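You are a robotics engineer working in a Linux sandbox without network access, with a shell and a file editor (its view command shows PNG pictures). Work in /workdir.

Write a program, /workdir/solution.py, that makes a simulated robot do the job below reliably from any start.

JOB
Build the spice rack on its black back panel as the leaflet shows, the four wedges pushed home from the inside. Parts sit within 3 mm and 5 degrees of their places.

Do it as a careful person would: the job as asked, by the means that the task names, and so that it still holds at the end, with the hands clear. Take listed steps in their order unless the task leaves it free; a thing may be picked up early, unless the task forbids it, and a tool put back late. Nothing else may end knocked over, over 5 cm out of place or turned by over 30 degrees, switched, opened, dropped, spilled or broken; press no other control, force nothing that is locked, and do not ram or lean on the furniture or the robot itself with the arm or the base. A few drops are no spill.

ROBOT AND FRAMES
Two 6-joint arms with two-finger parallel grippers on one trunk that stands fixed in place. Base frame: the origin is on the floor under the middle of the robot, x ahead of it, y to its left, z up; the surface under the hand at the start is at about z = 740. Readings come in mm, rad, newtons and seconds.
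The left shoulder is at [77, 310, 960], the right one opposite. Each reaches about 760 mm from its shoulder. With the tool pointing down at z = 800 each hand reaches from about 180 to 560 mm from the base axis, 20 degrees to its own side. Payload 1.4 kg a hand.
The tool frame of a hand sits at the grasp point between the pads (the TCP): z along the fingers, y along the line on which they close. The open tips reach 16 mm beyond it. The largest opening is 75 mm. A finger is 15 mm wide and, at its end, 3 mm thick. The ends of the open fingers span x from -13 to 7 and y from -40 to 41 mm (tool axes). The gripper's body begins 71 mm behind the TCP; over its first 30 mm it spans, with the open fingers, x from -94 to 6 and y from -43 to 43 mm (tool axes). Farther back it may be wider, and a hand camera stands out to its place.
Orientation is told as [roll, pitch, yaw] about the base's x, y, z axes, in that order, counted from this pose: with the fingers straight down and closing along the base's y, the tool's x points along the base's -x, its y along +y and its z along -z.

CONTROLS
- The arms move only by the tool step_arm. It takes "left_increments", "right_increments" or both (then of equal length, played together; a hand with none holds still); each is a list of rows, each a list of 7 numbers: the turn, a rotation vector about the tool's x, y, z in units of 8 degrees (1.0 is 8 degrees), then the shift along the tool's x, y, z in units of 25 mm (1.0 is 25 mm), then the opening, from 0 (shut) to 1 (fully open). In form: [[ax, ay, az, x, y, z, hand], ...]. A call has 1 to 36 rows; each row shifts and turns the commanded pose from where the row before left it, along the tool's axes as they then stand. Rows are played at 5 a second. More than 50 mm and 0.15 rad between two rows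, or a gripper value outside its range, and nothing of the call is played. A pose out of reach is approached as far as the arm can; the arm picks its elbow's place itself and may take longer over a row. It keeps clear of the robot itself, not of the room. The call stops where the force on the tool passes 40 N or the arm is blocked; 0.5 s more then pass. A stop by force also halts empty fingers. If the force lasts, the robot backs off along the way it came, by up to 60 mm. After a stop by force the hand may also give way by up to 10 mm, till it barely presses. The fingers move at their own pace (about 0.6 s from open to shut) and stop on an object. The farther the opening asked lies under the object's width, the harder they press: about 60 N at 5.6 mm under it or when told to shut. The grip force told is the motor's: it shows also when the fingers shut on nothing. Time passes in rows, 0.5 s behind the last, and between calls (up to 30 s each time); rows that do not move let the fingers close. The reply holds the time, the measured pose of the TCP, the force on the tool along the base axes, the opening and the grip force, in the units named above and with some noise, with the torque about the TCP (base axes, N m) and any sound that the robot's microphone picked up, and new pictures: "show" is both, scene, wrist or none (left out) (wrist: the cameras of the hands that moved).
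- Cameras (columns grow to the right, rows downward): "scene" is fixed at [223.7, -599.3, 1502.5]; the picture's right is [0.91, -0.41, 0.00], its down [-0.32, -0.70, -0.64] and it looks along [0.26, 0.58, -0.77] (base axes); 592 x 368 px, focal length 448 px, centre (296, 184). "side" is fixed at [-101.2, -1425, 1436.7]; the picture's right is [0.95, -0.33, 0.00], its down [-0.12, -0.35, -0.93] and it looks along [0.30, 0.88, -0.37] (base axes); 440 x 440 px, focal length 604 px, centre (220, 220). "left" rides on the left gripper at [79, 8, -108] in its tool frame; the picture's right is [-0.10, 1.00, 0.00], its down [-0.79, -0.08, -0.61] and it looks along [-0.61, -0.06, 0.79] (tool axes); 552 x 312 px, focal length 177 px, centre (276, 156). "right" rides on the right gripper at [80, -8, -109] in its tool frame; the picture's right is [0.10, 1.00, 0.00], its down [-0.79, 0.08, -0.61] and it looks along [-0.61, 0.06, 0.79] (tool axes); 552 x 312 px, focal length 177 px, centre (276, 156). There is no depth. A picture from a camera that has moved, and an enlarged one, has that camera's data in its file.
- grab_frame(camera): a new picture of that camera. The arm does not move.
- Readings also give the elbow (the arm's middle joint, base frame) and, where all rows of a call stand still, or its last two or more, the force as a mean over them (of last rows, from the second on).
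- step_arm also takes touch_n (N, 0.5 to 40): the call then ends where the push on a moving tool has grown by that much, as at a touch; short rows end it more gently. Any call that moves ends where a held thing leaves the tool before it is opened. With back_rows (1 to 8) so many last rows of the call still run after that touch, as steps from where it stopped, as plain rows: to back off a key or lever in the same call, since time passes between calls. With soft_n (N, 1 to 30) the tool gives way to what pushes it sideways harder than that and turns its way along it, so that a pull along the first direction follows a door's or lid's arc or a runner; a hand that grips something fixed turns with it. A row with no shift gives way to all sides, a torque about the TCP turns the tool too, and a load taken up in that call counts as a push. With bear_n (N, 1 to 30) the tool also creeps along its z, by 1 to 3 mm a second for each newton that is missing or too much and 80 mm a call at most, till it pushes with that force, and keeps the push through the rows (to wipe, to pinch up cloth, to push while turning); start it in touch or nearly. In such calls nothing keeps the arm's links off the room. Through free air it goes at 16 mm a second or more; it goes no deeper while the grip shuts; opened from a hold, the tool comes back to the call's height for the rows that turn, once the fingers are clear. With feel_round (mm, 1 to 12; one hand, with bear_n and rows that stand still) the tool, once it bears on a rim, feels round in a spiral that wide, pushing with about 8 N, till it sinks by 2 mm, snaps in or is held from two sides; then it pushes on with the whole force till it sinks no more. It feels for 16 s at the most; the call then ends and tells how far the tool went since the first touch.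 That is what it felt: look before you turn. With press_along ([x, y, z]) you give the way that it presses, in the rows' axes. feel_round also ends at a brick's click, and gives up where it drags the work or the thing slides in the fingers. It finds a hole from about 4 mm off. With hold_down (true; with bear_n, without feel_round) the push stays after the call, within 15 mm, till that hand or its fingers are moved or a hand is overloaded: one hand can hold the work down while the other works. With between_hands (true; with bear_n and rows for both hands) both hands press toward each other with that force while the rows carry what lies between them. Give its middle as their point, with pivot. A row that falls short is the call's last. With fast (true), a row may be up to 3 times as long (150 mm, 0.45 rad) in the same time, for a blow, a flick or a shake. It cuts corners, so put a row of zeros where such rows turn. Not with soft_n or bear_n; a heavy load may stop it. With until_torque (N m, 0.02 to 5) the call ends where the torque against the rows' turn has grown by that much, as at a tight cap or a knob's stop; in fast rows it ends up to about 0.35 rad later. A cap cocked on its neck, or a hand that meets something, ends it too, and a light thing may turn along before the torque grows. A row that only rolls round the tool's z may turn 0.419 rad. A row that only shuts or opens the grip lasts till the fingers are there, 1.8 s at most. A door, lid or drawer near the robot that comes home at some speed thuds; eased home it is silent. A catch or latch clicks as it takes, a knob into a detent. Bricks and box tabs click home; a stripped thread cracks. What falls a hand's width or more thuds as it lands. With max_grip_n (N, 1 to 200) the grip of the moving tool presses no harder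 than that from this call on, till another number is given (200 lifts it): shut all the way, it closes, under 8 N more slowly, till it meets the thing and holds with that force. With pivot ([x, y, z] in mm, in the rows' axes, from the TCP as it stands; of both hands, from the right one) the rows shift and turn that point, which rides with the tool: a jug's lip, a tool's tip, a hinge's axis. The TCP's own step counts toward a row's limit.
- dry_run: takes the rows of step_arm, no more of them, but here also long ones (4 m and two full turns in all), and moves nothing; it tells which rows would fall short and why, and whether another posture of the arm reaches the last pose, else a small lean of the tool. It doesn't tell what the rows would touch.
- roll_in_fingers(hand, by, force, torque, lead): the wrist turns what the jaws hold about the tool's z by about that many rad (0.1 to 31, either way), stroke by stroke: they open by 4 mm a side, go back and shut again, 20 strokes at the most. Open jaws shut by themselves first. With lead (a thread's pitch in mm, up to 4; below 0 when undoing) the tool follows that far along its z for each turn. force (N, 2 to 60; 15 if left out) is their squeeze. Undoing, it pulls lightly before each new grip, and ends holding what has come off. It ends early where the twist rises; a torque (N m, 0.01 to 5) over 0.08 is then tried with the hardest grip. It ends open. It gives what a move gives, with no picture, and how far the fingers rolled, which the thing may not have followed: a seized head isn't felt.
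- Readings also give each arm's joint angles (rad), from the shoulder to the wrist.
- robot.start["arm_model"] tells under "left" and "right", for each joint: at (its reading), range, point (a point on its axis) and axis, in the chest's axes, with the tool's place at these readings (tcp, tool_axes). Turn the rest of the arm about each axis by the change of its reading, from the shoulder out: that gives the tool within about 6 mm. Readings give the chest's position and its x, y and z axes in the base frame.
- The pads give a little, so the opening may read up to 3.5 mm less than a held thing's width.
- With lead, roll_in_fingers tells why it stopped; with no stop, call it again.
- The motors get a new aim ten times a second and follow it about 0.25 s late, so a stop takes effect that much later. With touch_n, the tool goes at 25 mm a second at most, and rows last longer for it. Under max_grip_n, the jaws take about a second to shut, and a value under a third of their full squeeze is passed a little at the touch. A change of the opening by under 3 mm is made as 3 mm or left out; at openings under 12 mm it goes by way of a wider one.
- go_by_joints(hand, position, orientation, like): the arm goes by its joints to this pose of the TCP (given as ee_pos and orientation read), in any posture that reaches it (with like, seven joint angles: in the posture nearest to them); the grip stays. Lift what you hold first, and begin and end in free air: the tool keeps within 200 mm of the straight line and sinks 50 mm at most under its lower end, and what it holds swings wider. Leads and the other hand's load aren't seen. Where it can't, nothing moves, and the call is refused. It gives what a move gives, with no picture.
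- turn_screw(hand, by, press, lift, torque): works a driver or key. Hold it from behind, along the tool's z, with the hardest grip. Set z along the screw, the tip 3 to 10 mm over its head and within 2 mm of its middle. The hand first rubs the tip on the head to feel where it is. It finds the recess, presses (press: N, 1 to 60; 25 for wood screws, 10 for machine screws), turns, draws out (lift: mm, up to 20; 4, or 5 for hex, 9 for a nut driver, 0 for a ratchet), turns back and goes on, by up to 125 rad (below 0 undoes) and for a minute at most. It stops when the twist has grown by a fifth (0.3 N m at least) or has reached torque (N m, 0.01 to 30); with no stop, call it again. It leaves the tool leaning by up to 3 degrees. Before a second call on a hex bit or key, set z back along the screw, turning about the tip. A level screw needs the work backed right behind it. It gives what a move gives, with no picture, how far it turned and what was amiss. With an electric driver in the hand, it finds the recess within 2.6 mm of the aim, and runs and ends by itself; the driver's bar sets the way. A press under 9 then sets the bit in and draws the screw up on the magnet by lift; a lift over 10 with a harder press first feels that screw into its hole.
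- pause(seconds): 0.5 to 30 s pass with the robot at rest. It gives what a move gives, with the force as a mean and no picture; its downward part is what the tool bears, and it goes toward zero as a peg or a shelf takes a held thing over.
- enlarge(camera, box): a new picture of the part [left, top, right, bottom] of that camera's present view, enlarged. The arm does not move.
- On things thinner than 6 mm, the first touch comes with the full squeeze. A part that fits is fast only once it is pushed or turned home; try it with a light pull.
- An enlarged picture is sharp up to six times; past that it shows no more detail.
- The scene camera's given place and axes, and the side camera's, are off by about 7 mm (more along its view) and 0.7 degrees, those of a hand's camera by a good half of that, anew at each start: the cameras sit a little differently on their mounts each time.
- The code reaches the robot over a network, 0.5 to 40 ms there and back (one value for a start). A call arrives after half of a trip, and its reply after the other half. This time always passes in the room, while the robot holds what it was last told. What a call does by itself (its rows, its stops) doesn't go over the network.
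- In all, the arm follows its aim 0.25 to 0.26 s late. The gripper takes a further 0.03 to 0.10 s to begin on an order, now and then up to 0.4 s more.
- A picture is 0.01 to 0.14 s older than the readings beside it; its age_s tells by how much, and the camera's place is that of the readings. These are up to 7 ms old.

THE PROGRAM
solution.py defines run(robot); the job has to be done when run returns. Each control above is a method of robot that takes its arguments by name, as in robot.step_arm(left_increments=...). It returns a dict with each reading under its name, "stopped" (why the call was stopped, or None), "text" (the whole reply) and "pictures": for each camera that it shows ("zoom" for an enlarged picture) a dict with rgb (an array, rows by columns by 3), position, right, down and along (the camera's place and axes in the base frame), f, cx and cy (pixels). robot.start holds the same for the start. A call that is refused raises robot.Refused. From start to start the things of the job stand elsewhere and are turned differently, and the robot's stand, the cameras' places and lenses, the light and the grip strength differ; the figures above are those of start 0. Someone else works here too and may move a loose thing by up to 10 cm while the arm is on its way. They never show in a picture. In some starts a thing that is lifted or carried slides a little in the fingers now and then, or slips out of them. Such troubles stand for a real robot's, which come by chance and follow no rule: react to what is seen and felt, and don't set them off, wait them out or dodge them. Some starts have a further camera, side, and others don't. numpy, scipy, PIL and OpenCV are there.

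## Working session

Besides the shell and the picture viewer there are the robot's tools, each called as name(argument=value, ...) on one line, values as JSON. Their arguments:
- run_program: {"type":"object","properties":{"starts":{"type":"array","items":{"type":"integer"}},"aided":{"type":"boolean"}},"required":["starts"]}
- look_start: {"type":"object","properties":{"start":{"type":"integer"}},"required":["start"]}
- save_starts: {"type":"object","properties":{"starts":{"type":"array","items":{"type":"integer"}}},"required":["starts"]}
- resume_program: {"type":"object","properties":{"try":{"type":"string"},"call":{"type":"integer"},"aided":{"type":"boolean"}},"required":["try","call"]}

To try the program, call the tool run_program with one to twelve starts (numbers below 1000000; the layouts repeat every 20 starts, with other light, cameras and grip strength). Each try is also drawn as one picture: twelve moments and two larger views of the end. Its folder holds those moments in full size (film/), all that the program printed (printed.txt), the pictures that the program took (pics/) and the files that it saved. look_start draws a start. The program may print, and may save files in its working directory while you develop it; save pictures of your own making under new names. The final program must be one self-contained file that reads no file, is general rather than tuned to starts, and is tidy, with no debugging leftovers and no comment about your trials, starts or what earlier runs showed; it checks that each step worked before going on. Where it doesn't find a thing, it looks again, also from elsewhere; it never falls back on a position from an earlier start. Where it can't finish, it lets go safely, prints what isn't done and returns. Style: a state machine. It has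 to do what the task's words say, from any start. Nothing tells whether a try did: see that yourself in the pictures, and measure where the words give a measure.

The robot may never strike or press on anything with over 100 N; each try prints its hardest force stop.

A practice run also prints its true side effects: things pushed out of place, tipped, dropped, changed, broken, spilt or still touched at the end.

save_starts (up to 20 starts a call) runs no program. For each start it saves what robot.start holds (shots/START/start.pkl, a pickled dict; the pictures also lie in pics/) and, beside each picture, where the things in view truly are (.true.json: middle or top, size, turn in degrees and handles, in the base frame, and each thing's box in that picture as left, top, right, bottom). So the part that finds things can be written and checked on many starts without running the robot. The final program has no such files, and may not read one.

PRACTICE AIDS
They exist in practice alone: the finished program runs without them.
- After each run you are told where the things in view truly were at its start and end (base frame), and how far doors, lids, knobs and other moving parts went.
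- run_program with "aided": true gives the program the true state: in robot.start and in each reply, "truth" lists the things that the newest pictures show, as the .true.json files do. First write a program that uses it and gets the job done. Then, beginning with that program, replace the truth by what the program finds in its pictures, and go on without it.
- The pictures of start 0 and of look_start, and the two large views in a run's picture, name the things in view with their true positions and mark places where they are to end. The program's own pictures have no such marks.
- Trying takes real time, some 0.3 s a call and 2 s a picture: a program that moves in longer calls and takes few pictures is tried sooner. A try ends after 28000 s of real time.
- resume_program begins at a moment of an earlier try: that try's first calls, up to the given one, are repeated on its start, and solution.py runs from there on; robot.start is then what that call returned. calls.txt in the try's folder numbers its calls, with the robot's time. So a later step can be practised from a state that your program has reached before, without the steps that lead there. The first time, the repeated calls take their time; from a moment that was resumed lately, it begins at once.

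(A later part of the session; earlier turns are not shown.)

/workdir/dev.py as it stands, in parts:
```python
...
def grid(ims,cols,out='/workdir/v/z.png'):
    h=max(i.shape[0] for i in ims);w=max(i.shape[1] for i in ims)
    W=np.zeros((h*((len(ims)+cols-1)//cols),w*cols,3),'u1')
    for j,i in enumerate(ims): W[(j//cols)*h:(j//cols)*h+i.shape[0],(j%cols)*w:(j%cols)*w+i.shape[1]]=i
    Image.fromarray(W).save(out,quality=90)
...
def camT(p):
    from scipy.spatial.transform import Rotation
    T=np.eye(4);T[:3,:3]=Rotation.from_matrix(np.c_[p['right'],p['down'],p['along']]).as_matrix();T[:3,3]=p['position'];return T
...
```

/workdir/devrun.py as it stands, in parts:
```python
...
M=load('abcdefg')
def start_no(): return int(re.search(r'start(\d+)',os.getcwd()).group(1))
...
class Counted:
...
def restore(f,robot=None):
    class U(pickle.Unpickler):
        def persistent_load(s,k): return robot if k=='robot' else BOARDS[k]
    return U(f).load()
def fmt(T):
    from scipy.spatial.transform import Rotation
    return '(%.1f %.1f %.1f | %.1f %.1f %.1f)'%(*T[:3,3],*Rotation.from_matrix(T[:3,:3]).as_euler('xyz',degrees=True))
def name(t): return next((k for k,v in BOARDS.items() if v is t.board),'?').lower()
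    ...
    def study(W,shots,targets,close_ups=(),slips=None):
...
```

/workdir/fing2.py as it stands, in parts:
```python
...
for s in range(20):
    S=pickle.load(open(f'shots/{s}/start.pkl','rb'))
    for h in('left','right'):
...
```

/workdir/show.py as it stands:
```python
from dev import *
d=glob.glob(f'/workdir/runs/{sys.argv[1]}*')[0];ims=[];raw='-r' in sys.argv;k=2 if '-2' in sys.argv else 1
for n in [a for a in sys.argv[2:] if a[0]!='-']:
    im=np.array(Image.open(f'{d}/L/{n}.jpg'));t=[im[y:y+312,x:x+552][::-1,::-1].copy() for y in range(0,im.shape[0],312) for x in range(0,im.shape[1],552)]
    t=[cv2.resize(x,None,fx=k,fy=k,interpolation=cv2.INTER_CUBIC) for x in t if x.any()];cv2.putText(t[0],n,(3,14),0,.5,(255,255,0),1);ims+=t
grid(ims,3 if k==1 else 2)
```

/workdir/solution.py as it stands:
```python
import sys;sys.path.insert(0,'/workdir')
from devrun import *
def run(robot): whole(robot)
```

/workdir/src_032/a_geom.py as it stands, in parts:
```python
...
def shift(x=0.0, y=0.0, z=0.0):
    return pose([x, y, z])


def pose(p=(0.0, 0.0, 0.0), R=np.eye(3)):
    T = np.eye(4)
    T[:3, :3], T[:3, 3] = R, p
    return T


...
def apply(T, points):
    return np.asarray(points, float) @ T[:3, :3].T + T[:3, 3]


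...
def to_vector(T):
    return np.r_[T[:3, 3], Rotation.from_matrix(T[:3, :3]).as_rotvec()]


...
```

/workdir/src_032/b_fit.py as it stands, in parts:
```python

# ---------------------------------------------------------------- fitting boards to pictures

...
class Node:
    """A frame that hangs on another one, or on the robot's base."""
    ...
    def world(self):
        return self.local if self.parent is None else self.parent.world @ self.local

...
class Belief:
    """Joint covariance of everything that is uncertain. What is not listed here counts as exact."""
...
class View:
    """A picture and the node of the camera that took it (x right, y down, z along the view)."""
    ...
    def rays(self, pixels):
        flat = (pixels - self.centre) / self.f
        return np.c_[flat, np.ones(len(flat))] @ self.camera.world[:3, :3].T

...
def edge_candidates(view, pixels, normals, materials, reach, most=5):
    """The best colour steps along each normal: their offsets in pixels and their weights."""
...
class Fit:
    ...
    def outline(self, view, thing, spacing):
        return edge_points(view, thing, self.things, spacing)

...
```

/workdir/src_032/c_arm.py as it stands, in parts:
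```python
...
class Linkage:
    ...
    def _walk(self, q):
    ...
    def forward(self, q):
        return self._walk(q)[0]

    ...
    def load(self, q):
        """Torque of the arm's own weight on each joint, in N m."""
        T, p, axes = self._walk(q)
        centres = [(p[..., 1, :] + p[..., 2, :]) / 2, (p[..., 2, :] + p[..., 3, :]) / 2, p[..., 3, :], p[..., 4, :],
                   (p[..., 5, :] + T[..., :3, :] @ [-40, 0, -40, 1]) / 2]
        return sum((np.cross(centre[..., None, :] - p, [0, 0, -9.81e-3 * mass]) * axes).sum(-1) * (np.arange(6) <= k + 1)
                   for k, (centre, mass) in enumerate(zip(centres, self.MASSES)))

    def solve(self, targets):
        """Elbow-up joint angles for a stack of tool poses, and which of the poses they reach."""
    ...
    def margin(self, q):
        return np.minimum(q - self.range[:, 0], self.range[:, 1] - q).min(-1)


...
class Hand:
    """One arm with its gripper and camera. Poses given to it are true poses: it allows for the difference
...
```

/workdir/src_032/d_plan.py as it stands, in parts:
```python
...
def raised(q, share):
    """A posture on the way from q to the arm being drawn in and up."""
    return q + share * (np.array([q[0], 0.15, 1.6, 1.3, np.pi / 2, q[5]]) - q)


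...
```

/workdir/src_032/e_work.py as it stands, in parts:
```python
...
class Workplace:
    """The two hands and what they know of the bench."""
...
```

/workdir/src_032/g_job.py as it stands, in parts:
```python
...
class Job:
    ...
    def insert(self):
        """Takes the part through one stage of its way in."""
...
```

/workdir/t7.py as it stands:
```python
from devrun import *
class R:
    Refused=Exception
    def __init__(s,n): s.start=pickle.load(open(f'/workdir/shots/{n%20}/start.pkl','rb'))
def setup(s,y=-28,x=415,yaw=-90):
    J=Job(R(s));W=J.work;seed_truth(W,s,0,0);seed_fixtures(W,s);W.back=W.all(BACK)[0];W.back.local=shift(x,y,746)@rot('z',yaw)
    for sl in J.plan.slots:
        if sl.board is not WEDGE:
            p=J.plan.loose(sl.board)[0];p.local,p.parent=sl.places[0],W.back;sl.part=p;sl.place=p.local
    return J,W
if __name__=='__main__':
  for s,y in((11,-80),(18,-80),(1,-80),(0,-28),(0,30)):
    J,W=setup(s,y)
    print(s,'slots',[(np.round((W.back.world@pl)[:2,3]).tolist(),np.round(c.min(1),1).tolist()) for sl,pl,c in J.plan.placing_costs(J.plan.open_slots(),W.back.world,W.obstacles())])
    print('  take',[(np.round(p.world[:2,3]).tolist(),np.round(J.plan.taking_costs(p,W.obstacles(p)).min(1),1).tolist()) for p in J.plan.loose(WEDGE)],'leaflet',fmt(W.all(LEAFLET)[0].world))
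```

View /workdir/v/z.png

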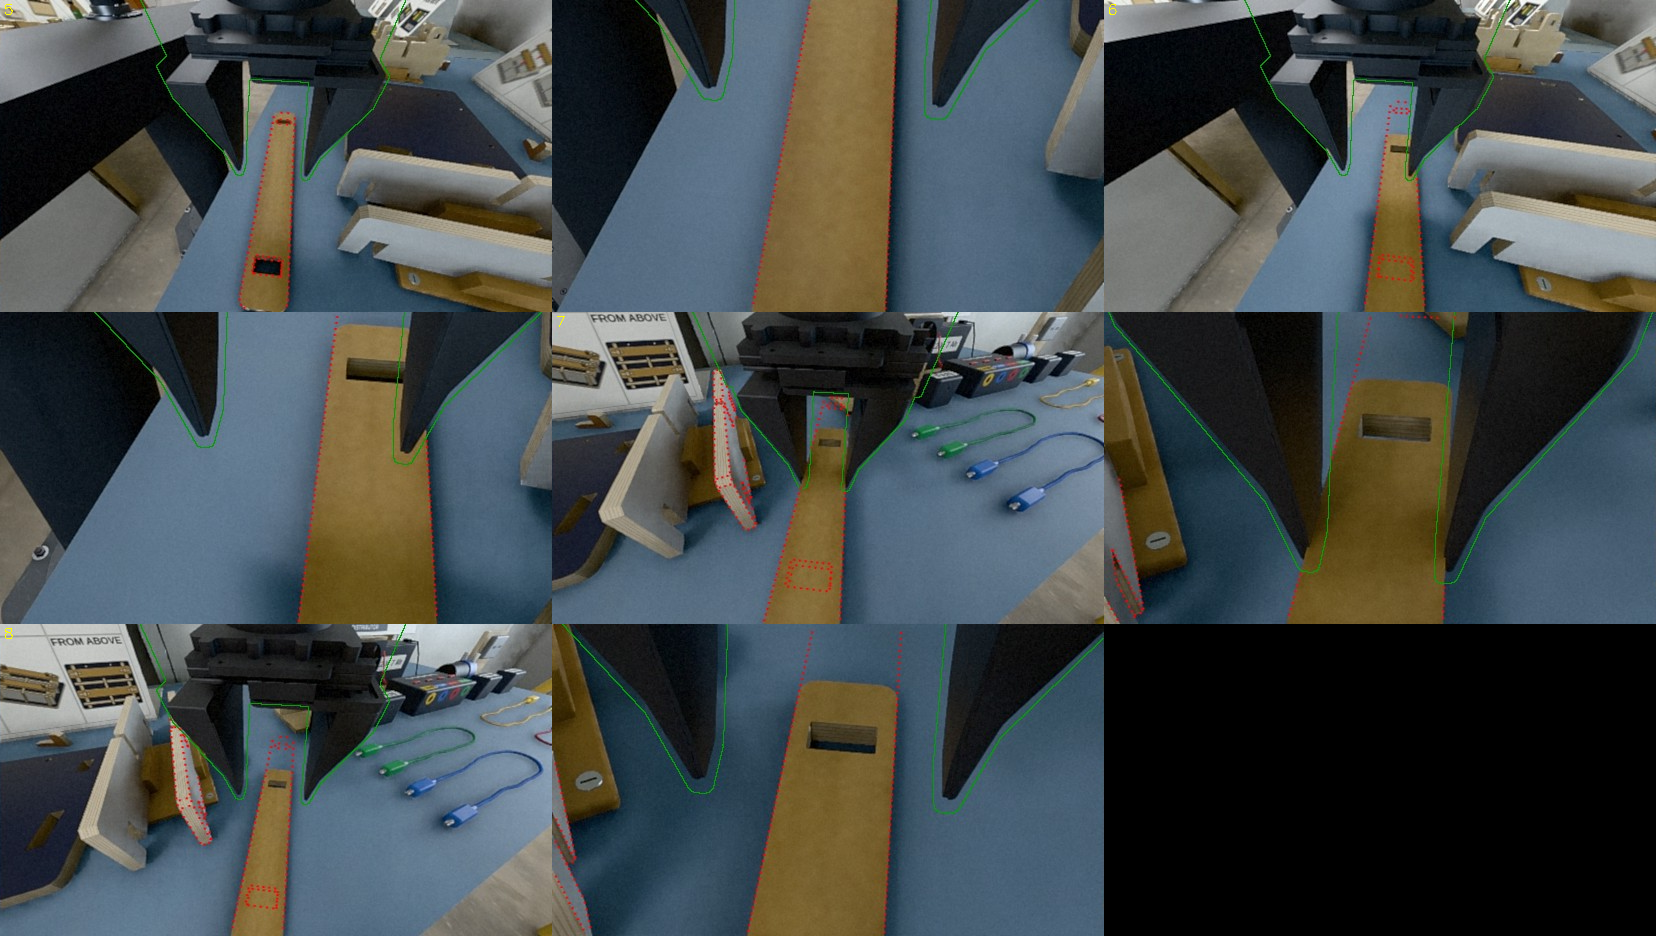

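```bash
cd /workdir; grep -v '^$' runs/032_start68/log.txt | sed -n '/choose.*wedge/,$p' | cut -c1-260 | grep -v "^ insert\|recover"; echo; grep -v '^$' runs/032_start67/log.txt | sed -n '/choose.*wedge/,$p' | cut -c1-300 | grep -v "recover" | head -44
```

```text
choose 7s left wedge u-18 turn180 tilt8 cost 1.4 from (297 280|-126) SLOT (-101 -32|180)
 pick_up c739 L86(0.90) L87(0.90) line_up c753 L88(0.86 wedge 1.4/1.8) eyes 1 mirror 1 feel_bed c758 td(0.4 -1N) td(3.0 1N) td(4.7 7N) L89(0.88) trim -0.6
 release c779 L93(0.98 back 3.9/0.3 -shelf) off 0.5
choose 15s right wedge u-18 turn0 tilt8 cost 4.4 from (504 -360|-11) to (308 -408|60)
 pick_up c784 L94(0.85) L95(0.83) put_down c797 L96(0.00) td(2.6 2N) td(3.5 13N) L97(0.85)
choose 2s right wedge u-18 turn180 tilt8 cost 1.3 from (308 -408|61) SLOT (101 -32|0)
 pick_up c809 L98(0.97) L99(0.93) line_up c820 L100(1.00 wedge 0.8/2.6 -shelf) eyes 1 mirror 1 feel_bed c824 td(-1.8 -1N) td(4.1 8N) L101(0.95 -back -shelf) trim 1.0
 release c843 L105(1.00 -shelf) off 0.7
choose 8s right wedge u-18 turn180 tilt38 cost 6.8 from (484 -425|143) to (440 -368|120)
 pick_up c848 L106(0.85) L107(0.82) put_down c862 L108(0.96) td(3.2 2N) td(3.0 10N) td(5.3 14N) L109(1.00)
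choose 2s right wedge u-18 turn180 tilt8 cost 1.6 from (441 -369|119) SLOT (101 58|0)
 pick_up c875 L110(1.00) L111(0.99) line_up c886 L112(1.00 wedge 0.5/2.4) eyes 1 mirror 1 feel_bed c890 td(-2.6 -0N) td(4.4 5N) L113(0.96) trim 1.2
 release c914 L118(1.00 back 2.6/0.4) off 0.7Setback: no wedge is in sight and in reach
 survey c919 43s back(413 -35 746|-91) wedge(656 348 751|94)
choose 9s left wedge u0 turn-90 tilt32 cost 11.6 from (656 348|94) to (360 200|120)
 pick_up c958 L119(0.97) L120(0.98)Setback: a wedge is not where it was
 survey c975 44s back(413 -35 746|-91) wedge(666 362 751|97)Setback: no wedge is in sight and in reach
 survey c1009 50s back(413 -35 746|-91) wedge(666 360 751|95)
choose 0s right wedge u-18 turn180 tilt8 cost 0.9 from (378 -133|-91) SLOT (101 -32|0)
 take_hold_again c1049 L121(0.98) L122(0.99) L123(1.00)
 release c1065 L125(1.00 -shelf) off 0.4Setback: no wedge is in sight and in reach
 survey c1070 41s back(413 -34 746|-91) wedge(666 361 751|95)Setback: no wedge is in sight and in reach
 survey c1107 43s back(413 -35 746|-91) wedge(666 361 751|94)
choose 1s right rail u30 turn180 tilt8 cost 0.7 from (469 -36|-91) SLOT (0 58|0)
 take_hold_again c1140 L126(0.94) L127(0.94) L128(0.96 -shelf)
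 release c1160 L130(0.94 -back) off 1.2Setback: no wedge is in sight and in reach
 survey c1166 39s back(413 -35 746|-91) wedge(666 360 751|95)
choose 4s left wedge u-15 turn180 tilt16 cost 12.1 from (666 360|95) to (360 156|-150)
 pick_up c1204 L131(0.90) L132(0.88) put_down c1219 L133(0.97 wedge 2.4/1.9) td(0.2 2N) td(3.3 11N) L134(0.95)Setback: no wedge is in sight and in reach
 survey c1231 33s back(413 -35 746|-91) wedge(362 157 751|-149)
choose 1s right rail u30 turn180 tilt8 cost 0.8 from (470 -36|-91) SLOT (0 58|0)
 take_hold_again c1266 L135(0.92) L136(0.91) L137(0.95 -shelf)
 release c1285 L139(0.89 -back) off 1.1Setback: no wedge is in sight and in reach
 survey c1291 35s back(414 -35 746|-91) wedge(362 157 751|-149)
choose 1s left wedge u-18 turn180 tilt16 cost 3.2 from (362 157|-149) SLOT (-101 58|180)
 pick_up c1329 L140(0.98) L141(0.91) line_up c1346 L142(0.86 wedge 1.5/2.1 f 2.6/0.3 -side -side -rail) eyes 1 mirror 1 feel_bed c1349 td(-1.8 -0N) td(4.9 4N) L143(0.79 -divider) trim -0.5
 release c1375 L148(0.96 -divider) off 0.6
choose 0s
 inspect c1380 L149(0.79 rival+20 wedge 0.4/1.9) off 1.0 1.0 0.8 0.5 1.4 0.6 0.9 1.1 1.7 1.0 0.8 L150(0.87) off 0.7 0.6 0.6 0.5 0.7 1.0 0.6 0.5 1.3 0.3 0.6
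 finish c1395The spice rack is built.
END c1396 11 mounted; real 42 min cpu 395 s

choose 7s left wedge u-18 turn180 tilt8 cost 1.4 from (540 367|-155) SLOT (-101 -32|180)
 pick_up c808 L99(0.71) L100(0.70) line_up c825 L101(0.93) eyes 1 mirror 1 feel_bed c829 td(-2.3 1N) td(3.8 3N) L102(0.88) trim 0.1
 insert0 c835 home*3 L104(0.88)[-35.1 -2.5 1.4] Fz0 push[-29.4 -1.6 1.8][-26.9 2.5 1.5][-22.7 1.9 2.2][-17.5 0.5 2.1] L105(0.84)[-20.1 0.1 2.6] Fz-2 ->1
 insert1 c848 push[1.9 1.5 1.4] L106(0.74)[0.7 0.5 1.3] Fz0 ->2
 release c851 L107(0.77 back 2.8/0.2) off 0.3
choose 8s left wedge u-18 turn0 tilt8 cost 4.5 from (368 252|-80) to (284 -64|-90)
 pick_up c856 L108(0.59) L109(0.61) put_down c868 L110(0.00) td(1.1 2N) td(3.2 8N) L111(0.78)
choose 2s right wedge u-18 turn180 tilt8 cost 1.3 from (284 -64|-90) SLOT (101 -32|0)
 pick_up c881 L112(0.83) L113(0.86) line_up c895 L114(0.93) eyes 1 mirror 1 feel_bed c899 td(-1.2 -1N) td(3.5 4N) L115(0.88) trim -0.0
 insert0 c905 home*3 L117(0.95)[-33.0 -2.6 1.9] Fz0 push[-27.0 -2.4 2.4][-26.1 0.5 2.8][-22.2 -0.1 1.3][-13.2 -0.8 1.9] L118(0.90)[-15.0 -0.5 2.0] Fz-2 ->1
 insert1 c918 push[4.1 -1.1 1.6] L119(0.91 -divider)[1.1 -0.6 1.7] Fz0 ->2
 release c921 L120(1.00 -shelf) off 0.6
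choose 7s right wedge u-18 turn0 tilt8 cost 4.7 from (474 -365|4) to (300 -280|90)
 pick_up c926 L121(0.89) L122(0.93) put_down c940 L123(0.00 -back) td(2.2 3N) td(3.5 19N) L124(0.77)
choose 1s right wedge u-18 turn180 tilt8 cost 1.7 from (300 -280|90) SLOT (101 58|0)
 pick_up c951 L125(1.00) L126(0.98) line_up c962 L127(0.93) eyes 1 mirror 1 feel_bed c965 td(-2.5 -2N) td(3.7 4N) L128(0.85) trim 0.2
 insert0 c970 home*2 L129(0.91)[-34.3 -3.0 0.8] Fz-1 push[-28.1 -2.1 2.7][-27.2 1.6 3.7][-22.3 0.5 1.2][-12.1 -0.8 1.6] L130(0.91)[-12.2 -0.6 1.5] Fz-1 ->1
 insert1 c980 push[5.1 -0.9 1.3] L131(0.89)[1.0 -0.4 1.3] Fz-2 ->2
 release c983 L132(0.98) off 0.4Setback: no wedge is in sight and in reach
 survey c988 46s back(422 -34 746|-91) wedge(511 -423 751|-64)Setback: no wedge is in sight and in reach
 survey c1023 53s back(422 -34 746|-91) wedge(511 -424 751|-64)Setback: no wedge is in sight and in reach
 survey c1059 39s back(422 -34 746|-91) wedge(511 -423 751|-64)Setback: no wedge is in sight and in reach
 survey c1091 40s back(423 -34 746|-91) wedge(512 -423 751|-64)Setback: no wedge is in sight and in reach
 survey c1124 42s back(422 -34 746|-91) wedge(511 -423 751|-63)Setback: no wedge is in sight and in reach
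 survey c1158 37s back(422 -34 746|-91) wedge(511 -423 751|-64)Setback: no wedge is in sight and in reach
 survey c1189 37s back(423 -34 746|-91) wedge(511 -424 751|-64)Setback: no wedge is in sight and in reach
 survey c1225 37s back(422 -34 746|-91) wedge(511 -423 751|-64)Setback: no wedge is in sight and in reach
 survey c1260 33s back(422 -34 746|-91) wedge(511 -423 751|-64)Setback: no wedge is in sight and in reach
 survey c1295 32s back(423 -34 746|-91) wedge(511 -423 751|-63)Setback: no wedge is in sight and in reach
 survey c1328 35s back(422 -34 746|-91) wedge(512 -423 751|-64)Setback: no wedge is in sight and in reach
 survey c1361 39s back(423 -34 746|-91) wedge(511 -423 751|-64)Setback: no wedge is in sight and in reach
 finish c1400Not done: 1 x wedge
END c1401 10 mounted; real 41 min cpu 363 s
```

```bash
cd /workdir; grep -B3 -A6 "left the" runs/032_start68/log.txt | grep -v '^$' | cut -c1-330; python3 show.py 032_start64 69 73 74
```

```text
choose 19s right rail u-30 turn0 tilt32 cost 6.3 from (362 146|92) to (352 244|60)
 pick_up c42 L1(0.90) L2(0.93) put_down c58 L3(0.88) td(5.0 1N) td(2.9 4N) td(5.0 9N) L4(0.92)
choose 19s right rail u-30 turn0 tilt32 cost 9.8 from (300 -183|92) to (688 -308|30)
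 pick_up c75 L5(0.87 rail 2.6/0.2) L6(0.93) put_down c86 TEXT c87 stopped in row 1 (right hand): the held thing left the tool; the commanded pose is now the measured one
Setback: the right arm was stopped: stopped in row 1 (right hand): the held thing left the tool; the commanded pose is now the measured one
 recover c87
 survey c89 101s back(520 -19 746|-86) rail(353 243 744|60) shelf(501 -270 776|0) shelf(501 -214 776|0) side(499 211 795|0) side(499 156 795|0) divider(499 265 776|0) wedge(297 280 751|-126) wedge(504 -361 751|-11) wedge(484 -426 751|143) wedge(655 348 751|94) rail(300 -185 744|93)
choose 7s right rail u-30 turn0 tilt8 cost 4.6 from (300 -185|93) to (336 -336|-75)
 pick_up c125 L7(0.85) L8(0.88) put_down c138 L9(0.88 f 2.8/0.3) td(-1.5 2N) td(2.5 12N) td(4.3 23N) L10(0.82)
choose 6s right back u118 turn90 tilt10 cost 1.9 from (520 -18|-86) to (412 -32|-90)
```

View /workdir/v/z.png

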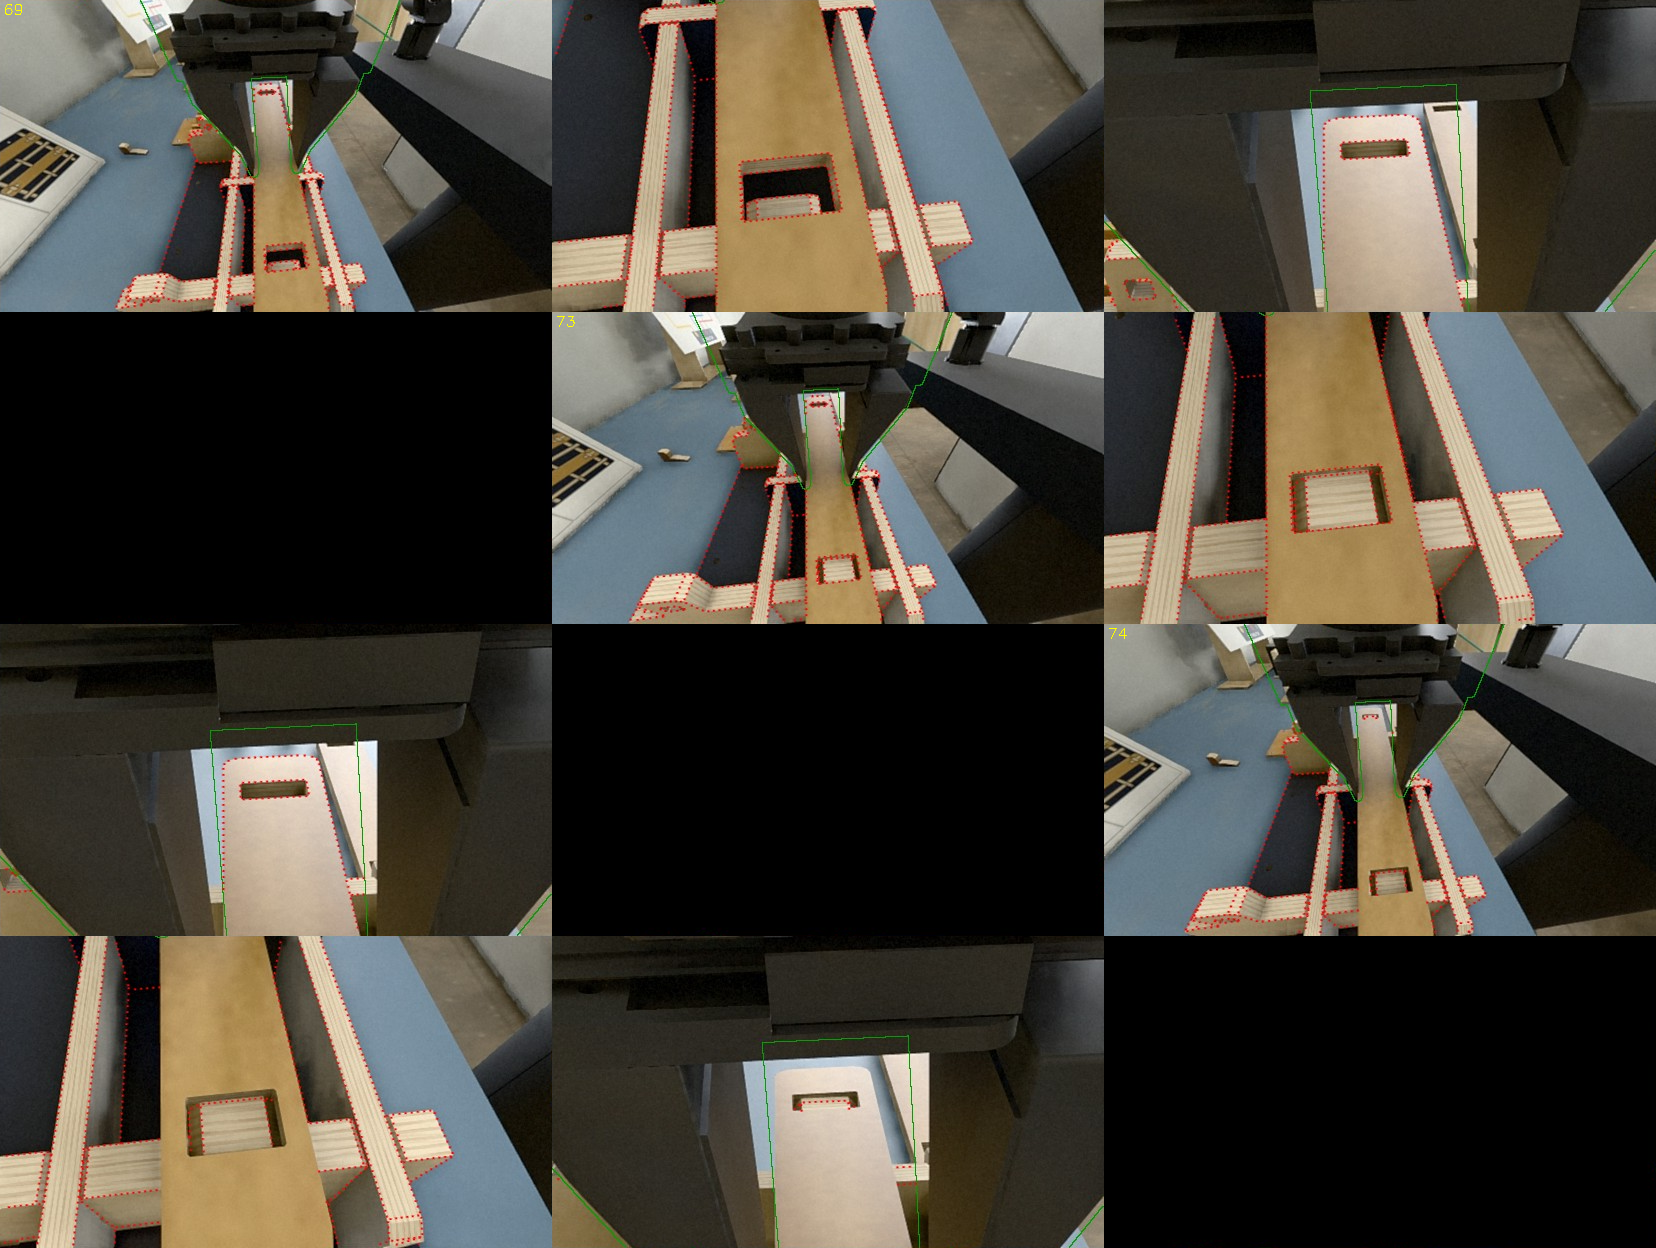

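```bash
cd /workdir; ls runs/032_*/L/*.pkl | wc -l; du -sh runs; df -h /workdir | tail -1; cat > relook.py <<'E'
from devrun import *
import io
def load_look(f):
    buf,pics=pickle.load(open(f,'rb'));W,shots,targets,slips,cl=restore(io.BytesIO(buf))
    pics=list(pics);M.Hand.enlarged=lambda h,box:pics.pop(0)
    return W,shots,targets,[lambda c=c:c for c in cl],slips
E
cat > t9.py <<'E'
from relook import *
def classes(fit,views,t):
    out=[]
    for v in views:
        pts,px,n,m,e=fit.outline(v,t,6)
        if not len(pts): continue
        off,w=edge_candidates(v,px,n,m,np.full(len(px),3.))
        off2,w2=edge_candidates(v,px,n,m*0+UNKNOWN,np.full(len(px),3.))
        a=(w*np.exp(-.5*(off/.9)**2)).sum(1);b=(w2*np.exp(-.5*(off2/.9)**2)).sum(1)
        plain=(np.abs(np.diff(LOOK[m],axis=1))>.45).any((1,2))
        d=t.board.edges[e,1]-t.board.edges[e,0];d/=np.linalg.norm(d,axis=1)[:,None]
        out.append(np.c_[a,b,plain,np.abs(d[:,0])<.7])
    return np.vstack(out) if out else np.zeros((0,4))
res=[]
fs=sorted(glob.glob('runs/032_*/L/*.pkl'))[int(sys.argv[1])::2]
ab=Belief.absorb;st=Fit.step;L=[None]
def step(s,views,*a,**k): s.views=views;return st(s,views,*a,**k)
def absorb(s,fit): L[0]=fit;ab(s,fit)
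Fit.step=step;Belief.absorb=absorb;Workplace.SEEN=-1
for f in fs:
    try: W,shots,targets,cl,slips=load_look(f)
    except Exception as e: print(f,e);continue
    t=targets[0] if not slips else next(iter(slips))
    if len(slips or ())>1: continue
    W.study(shots,targets,cl,slips)
    res.append((f,name(t),t.parent is not None and t.parent.board is None,classes(L[0],L[0].views,t)))
pickle.dump(res,open(f'v/cls{sys.argv[1]}.pkl','wb'))
E
(python3 t9.py 0 > v/o0.txt 2>&1 &); time python3 t9.py 1; sleep 20; cat v/o0.txt
```

```text
364
5.1G	runs
/dev/vda        252G  6.7G   75G   9% /
Still running in the background as job /tmp/bash_jobs.1000/d0802ee8592f (pid 6320).
```

```bash
cd /workdir; sed -n '727,731p' runs/032_start66/calls.txt | cut -c1-300; ls runs/032_start66/film; ls shots/6/pics shots/10/pics
```

```text
727 695.5 s enlarge
728 703.8 s step_arm
729 706.6 s step_arm
730 709.6 s step_arm
731 710.4 s step_arm
00_0s.png
01_37s.png
02_103s.png
03_158s.png
04_195s.png
05_272s.png
06_339s.png
07_470s.png
08_581s.png
09_804s.png
10_954s.png
11_1113s.png
shots/10/pics:
000_left.json
000_left.png
000_left.true.json
000_right.json
000_right.png
000_right.true.json
000_scene.json
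000_scene.png
000_scene.true.json
000_side.json
000_side.png
000_side.true.json

shots/6/pics:
000_left.json
000_left.png
000_left.true.json
000_right.json
000_right.png
000_right.true.json
000_scene.json
000_scene.png
000_scene.true.json
000_side.json
000_side.png
000_side.true.json
```

View /workdir/start0/pics/000_side.png

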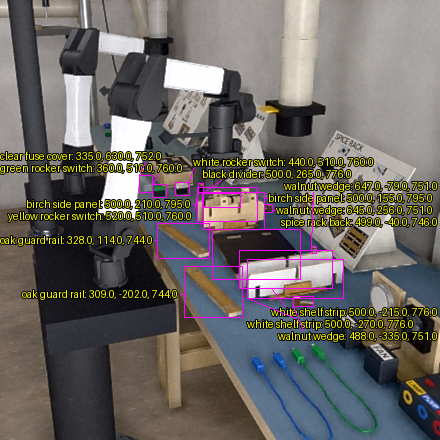

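```bash
cd /workdir; python3 - <<'E'
from devrun import *
ims=[]
for s in (0,6,10,1):
    st=pickle.load(open(f'shots/{s}/start.pkl','rb'))
    print(s,list(st['pictures']))
    for c in ('scene','side'):
        if c in st['pictures']:
            im=np.array(st['pictures'][c]['rgb']).copy();cv2.putText(im,f'{s} {c}',(3,14),0,.5,(255,255,0),1);ims.append(im)
grid(ims,4)
E
```

```text
0 ['scene', 'right', 'left', 'side']
6 ['scene', 'right', 'left', 'side']
10 ['scene', 'right', 'left', 'side']
1 ['scene', 'right', 'left', 'side']
```

View /workdir/v/z.png

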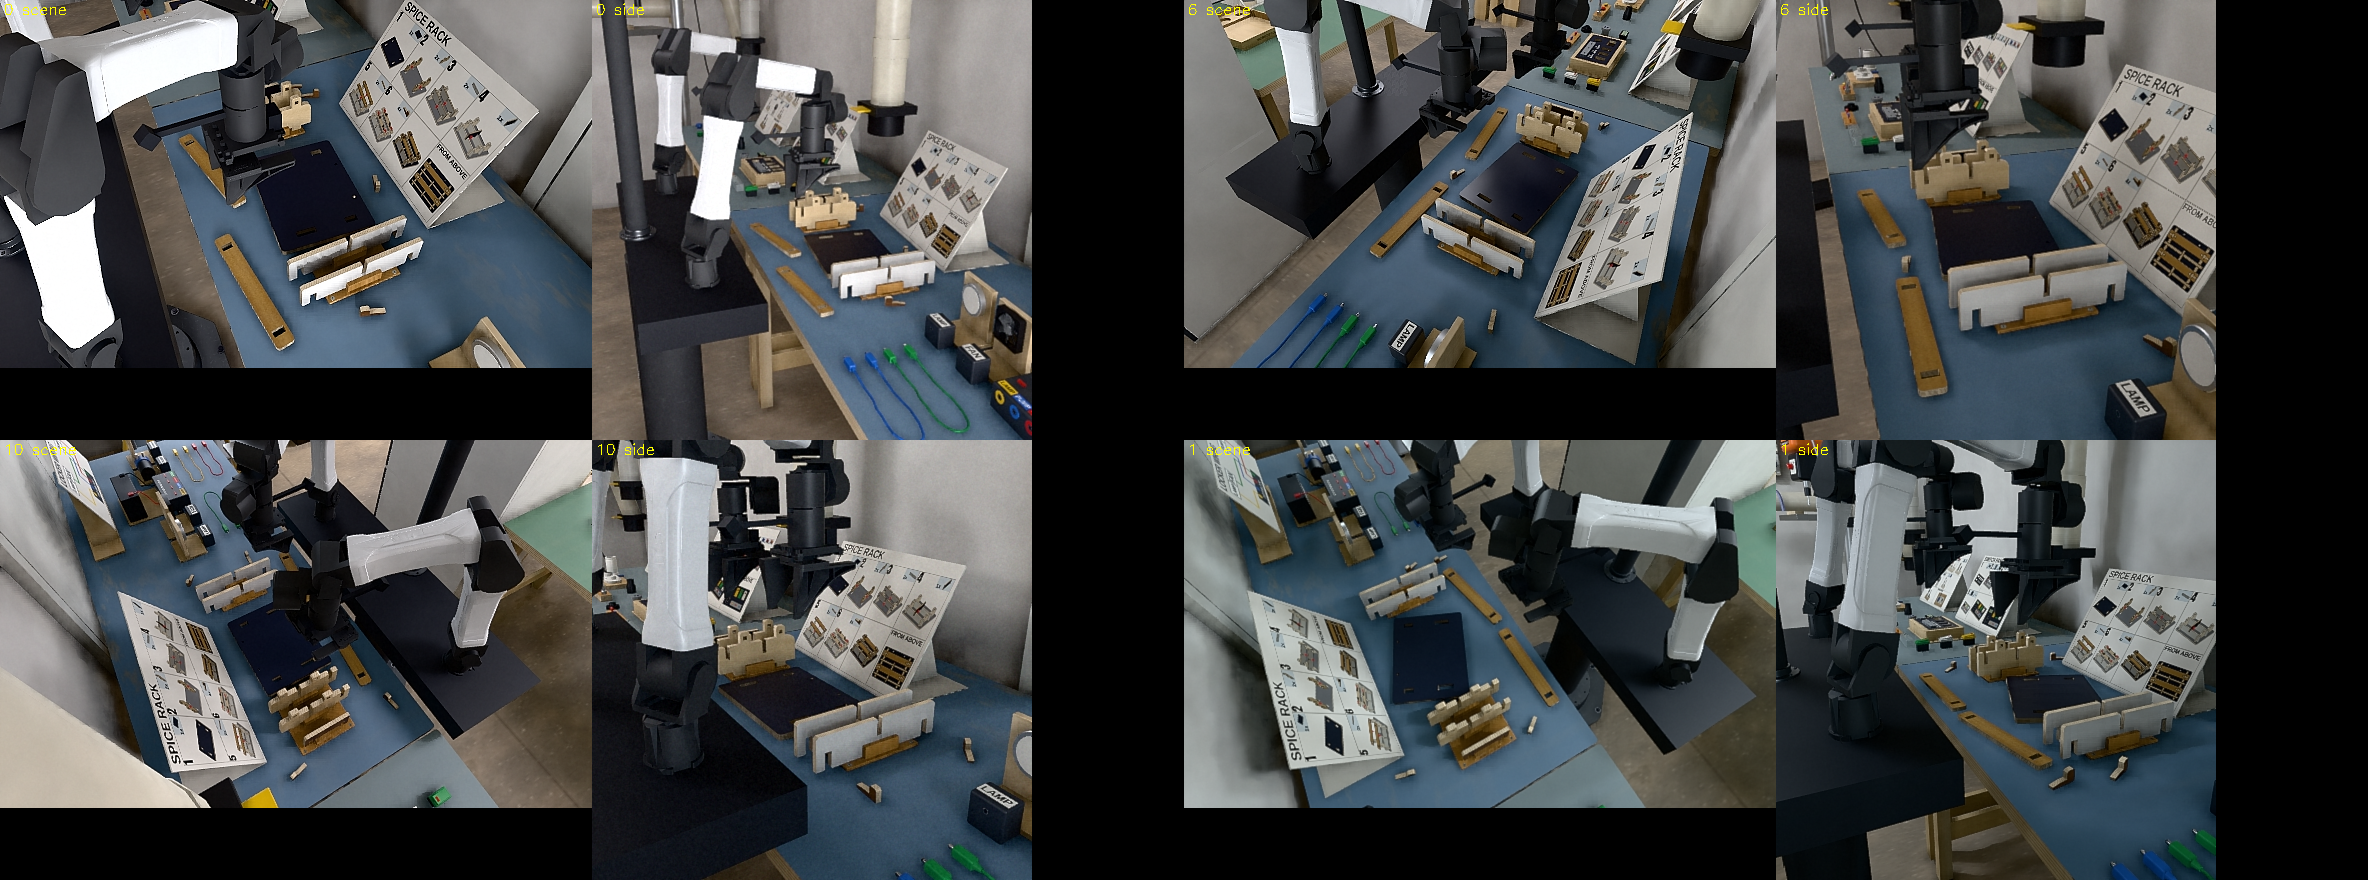

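```bash
cd /workdir; python3 - <<'E'
from devrun import *
def ray(s,c,px):
    p=pickle.load(open(f'shots/{s}/start.pkl','rb'))['pictures'][c];v=View(p,Node(camT(p)));d=v.rays(np.array([px],float))[0]
    xh={0:500,6:450,10:400}[s]
    return v.camera.world[:3,3]-[xh,0,0],d/np.linalg.norm(d)
def tri(*rs):
    A=sum(np.eye(3)-np.outer(d,d) for o,d in rs);b=sum((np.eye(3)-np.outer(d,d))@o for o,d in rs);p=np.linalg.solve(A,b)
    return p.round(),[round(np.linalg.norm(np.cross(p-o,d))) for o,d in rs]
print('hood',tri(ray(6,'scene',(519,68)),ray(6,'side',(284,62)),ray(0,'side',(294,132))))
print('tab',tri(ray(6,'scene',(477,27)),ray(6,'side',(230,21)),ray(0,'side',(263,108))))
print('corner fl',tri(ray(6,'scene',(495,42)),ray(6,'side',(268,26)),ray(0,'side',(284,110))))
print('corner fr',tri(ray(6,'scene',(558,52)),ray(6,'side',(332,21)),ray(0,'side',(326,105))))
ims=[]
for s,c,b in((6,'scene',(450,0,592,100)),(6,'side',(210,0,352,100)),(0,'side',(230,60,372,160))):
    im=np.array(pickle.load(open(f'shots/{s}/start.pkl','rb'))['pictures'][c]['rgb'])[b[1]:b[3],b[0]:b[2]];ims.append(cv2.resize((255*(im/255.)**.6).astype('u1'),None,fx=4,fy=4,interpolation=cv2.INTER_CUBIC))
grid(ims,3)
E
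cat /tmp/bash_jobs.1000/d0802ee8592f/stdout; ls v/cls*
```

```text
hood (array([316., 418., 951.]), [6, 7, 10])
tab (array([ 181.,  396., 1047.]), [13, 8, 5])
corner fl (array([ 236.,  332., 1045.]), [12, 6, 13])
corner fr (array([ 368.,  297., 1060.]), [5, 9, 13])
364
5.1G	runs
/dev/vda        252G  6.7G   75G   9% /ls: cannot access 'v/cls*': No such file or directory
```

View /workdir/v/z.png

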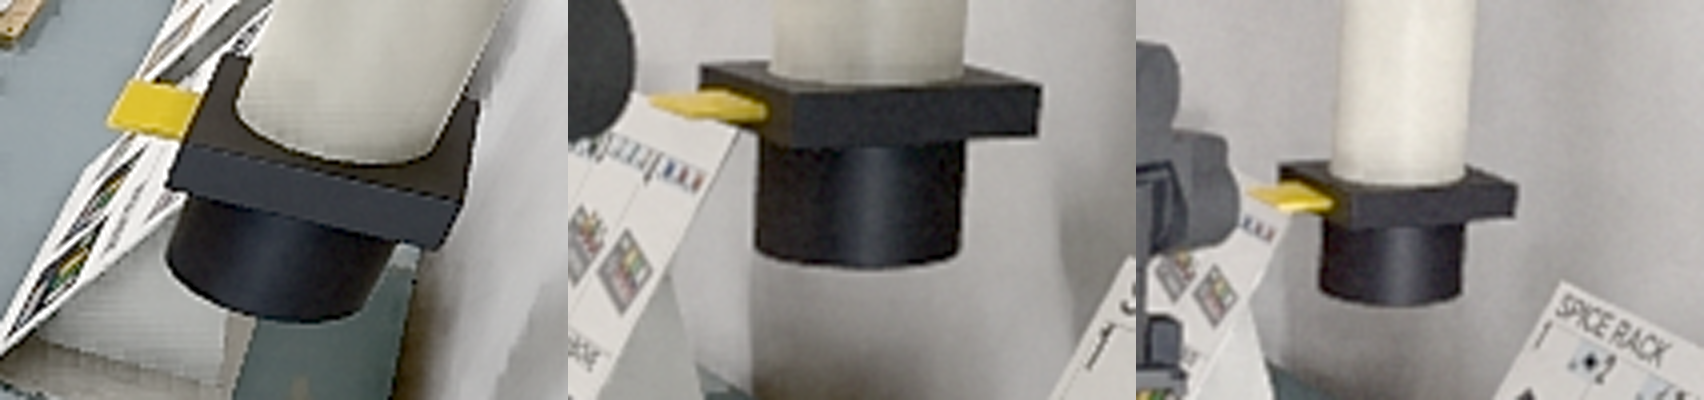

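```bash
cd /workdir; python3 - <<'E'
from devrun import *
def ray(s,c,px):
    p=pickle.load(open(f'shots/{s}/start.pkl','rb'))['pictures'][c];v=View(p,Node(camT(p)));d=v.rays(np.array([px],float)-.5)[0]
    xh={0:500,6:450,10:400}[s]
    return v.camera.world[:3,3]-[xh,0,0],d/np.linalg.norm(d)
def tri(*rs):
    A=sum(np.eye(3)-np.outer(d,d) for o,d in rs);b=sum((np.eye(3)-np.outer(d,d))@o for o,d in rs);p=np.linalg.solve(A,b)
    return p.round(),[round(np.linalg.norm(np.cross(p-o,d))) for o,d in rs]
for n,a,b,c in(('tab near',(477,31),(240.5,28.7),(268.5,111.7)),('tab far',(481.2,20.5),(230,25),(257,108)),('nl',(493.7,40),(266.7,22),(284,108.7)),('nr',(565.7,49.5),(328,21),(325,106.5)),('fl',(505.5,13.7),(243,16),(266,100.7))):
    print(n,tri(ray(6,'scene',a),ray(6,'side',b),ray(0,'side',c)))
E
grep -c . runs/032_start66/printed.txt; grep -A0 "TEXT.*blocked" runs/032*/log.txt | cut -c1-200; ls runs/032_start66/pics | tail -5
```

```text
tab near (array([ 188.,  369., 1041.]), [4, 2, 5])
tab far (array([ 186.,  447., 1039.]), [5, 7, 9])
nl (array([ 230.,  325., 1054.]), [12, 6, 12])
nr (array([ 383.,  339., 1052.]), [5, 6, 9])
fl (array([ 235.,  488., 1053.]), [6, 6, 9])
1
runs/032_start66/log.txt: pick_up c727 TEXT c729 stopped in row 11 (left hand): the arm was blocked (forearm on something outside); the commanded pose is now the measured one
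--
runs/032_start70/log.txt: pick_up c792 TEXT c794 stopped in row 9 (left hand): the arm was blocked (forearm on something outside); the commanded pose is now the measured one
--
runs/032_start70/log.txt: survey c794 TEXT c795 stopped in row 2 (left hand): the arm was blocked; the commanded pose is now the measured one
991_right.png
995_right.json
995_right.png
996_zoom.json
996_zoom.png
```

```bash
cd /workdir; cat > exp3.py <<'E'
import sys;sys.path.insert(0,'/workdir')
from devrun import *
def run(robot):
    W=Workplace(robot);rng=np.random.default_rng(start_no());out=[];t0=time.time()
    while len(out)<500 and time.time()-t0<420:
        h=W.hands[len(out)%2]
        T=shift(rng.uniform(170,340),h.side*rng.uniform(-260,480),rng.choice([rng.uniform(755,830),rng.uniform(755,1000)]))@rot('z',rng.uniform(-180,180))@rot('y',-rng.uniform(-20,44))@DOWN
        S=shift(400,h.side*abs(T[1,3])*0+T[1,3],900)@pose(R=T[:3,:3]);A=T.copy();A[0,3]+=120
        q,ok=h.linkage.solve(np.array([T,A]))
        if not ok.all() or h.linkage.margin(q).min()<.08: continue
        route=h.q+np.linspace(0,1,9)[1:,None]*(raised(q[1],.6)-h.q)
        poses=list(h.linkage.forward(np.vstack([route,raised(q[1],.3),q[1]])))+[T]
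        rows=[];a=h.read
        for P in poses:
            s=to_vector(inv(a)@P);rows.append([*np.degrees(s[3:])/8,*s[:3]/25,.4]);a=P
        try: r=robot.dry_run(**{h.name+'_increments':np.round(rows,5).tolist()})
        except robot.Refused as e: print(e);continue
        out.append((h.name,T,q[0],r['text']))
    pickle.dump(out,open('dry.pkl','wb'))
    for o in out[:6]: print(fmt(o[1]),o[3][:300])
E
cp exp3.py solution.py; cat /tmp/bash_jobs.1000/d0802ee8592f/stdout; ls v/cls*; python3 -c "
from devrun import *
from t7 import R
h=Workplace(R(0)).hands[0];L=h.linkage;T,p,a=L._walk(h.q);print(apply(inv(T),p),a@T[:3,:3])"
```

```text
364
5.1G	runs
/dev/vda        252G  6.7G   75G   9% /
[[ 211.4  -150.81   77.38]
 [ 194.23 -140.42   36.5 ]
 [ 174.27 -125.77 -226.34]
 [ -43.6     0.61 -240.25]
 [ -78.14   19.72 -166.27]
 [ -43.96   -0.05 -131.05]] [[-0.   -0.01  1.  ]
 [ 0.5   0.87  0.01]
 [ 0.5   0.87  0.01]
 [ 0.5   0.87  0.01]
 [-0.87  0.5   0.  ]
 [ 0.   -0.   -1.  ]]ls: cannot access 'v/cls*': No such file or directory
```

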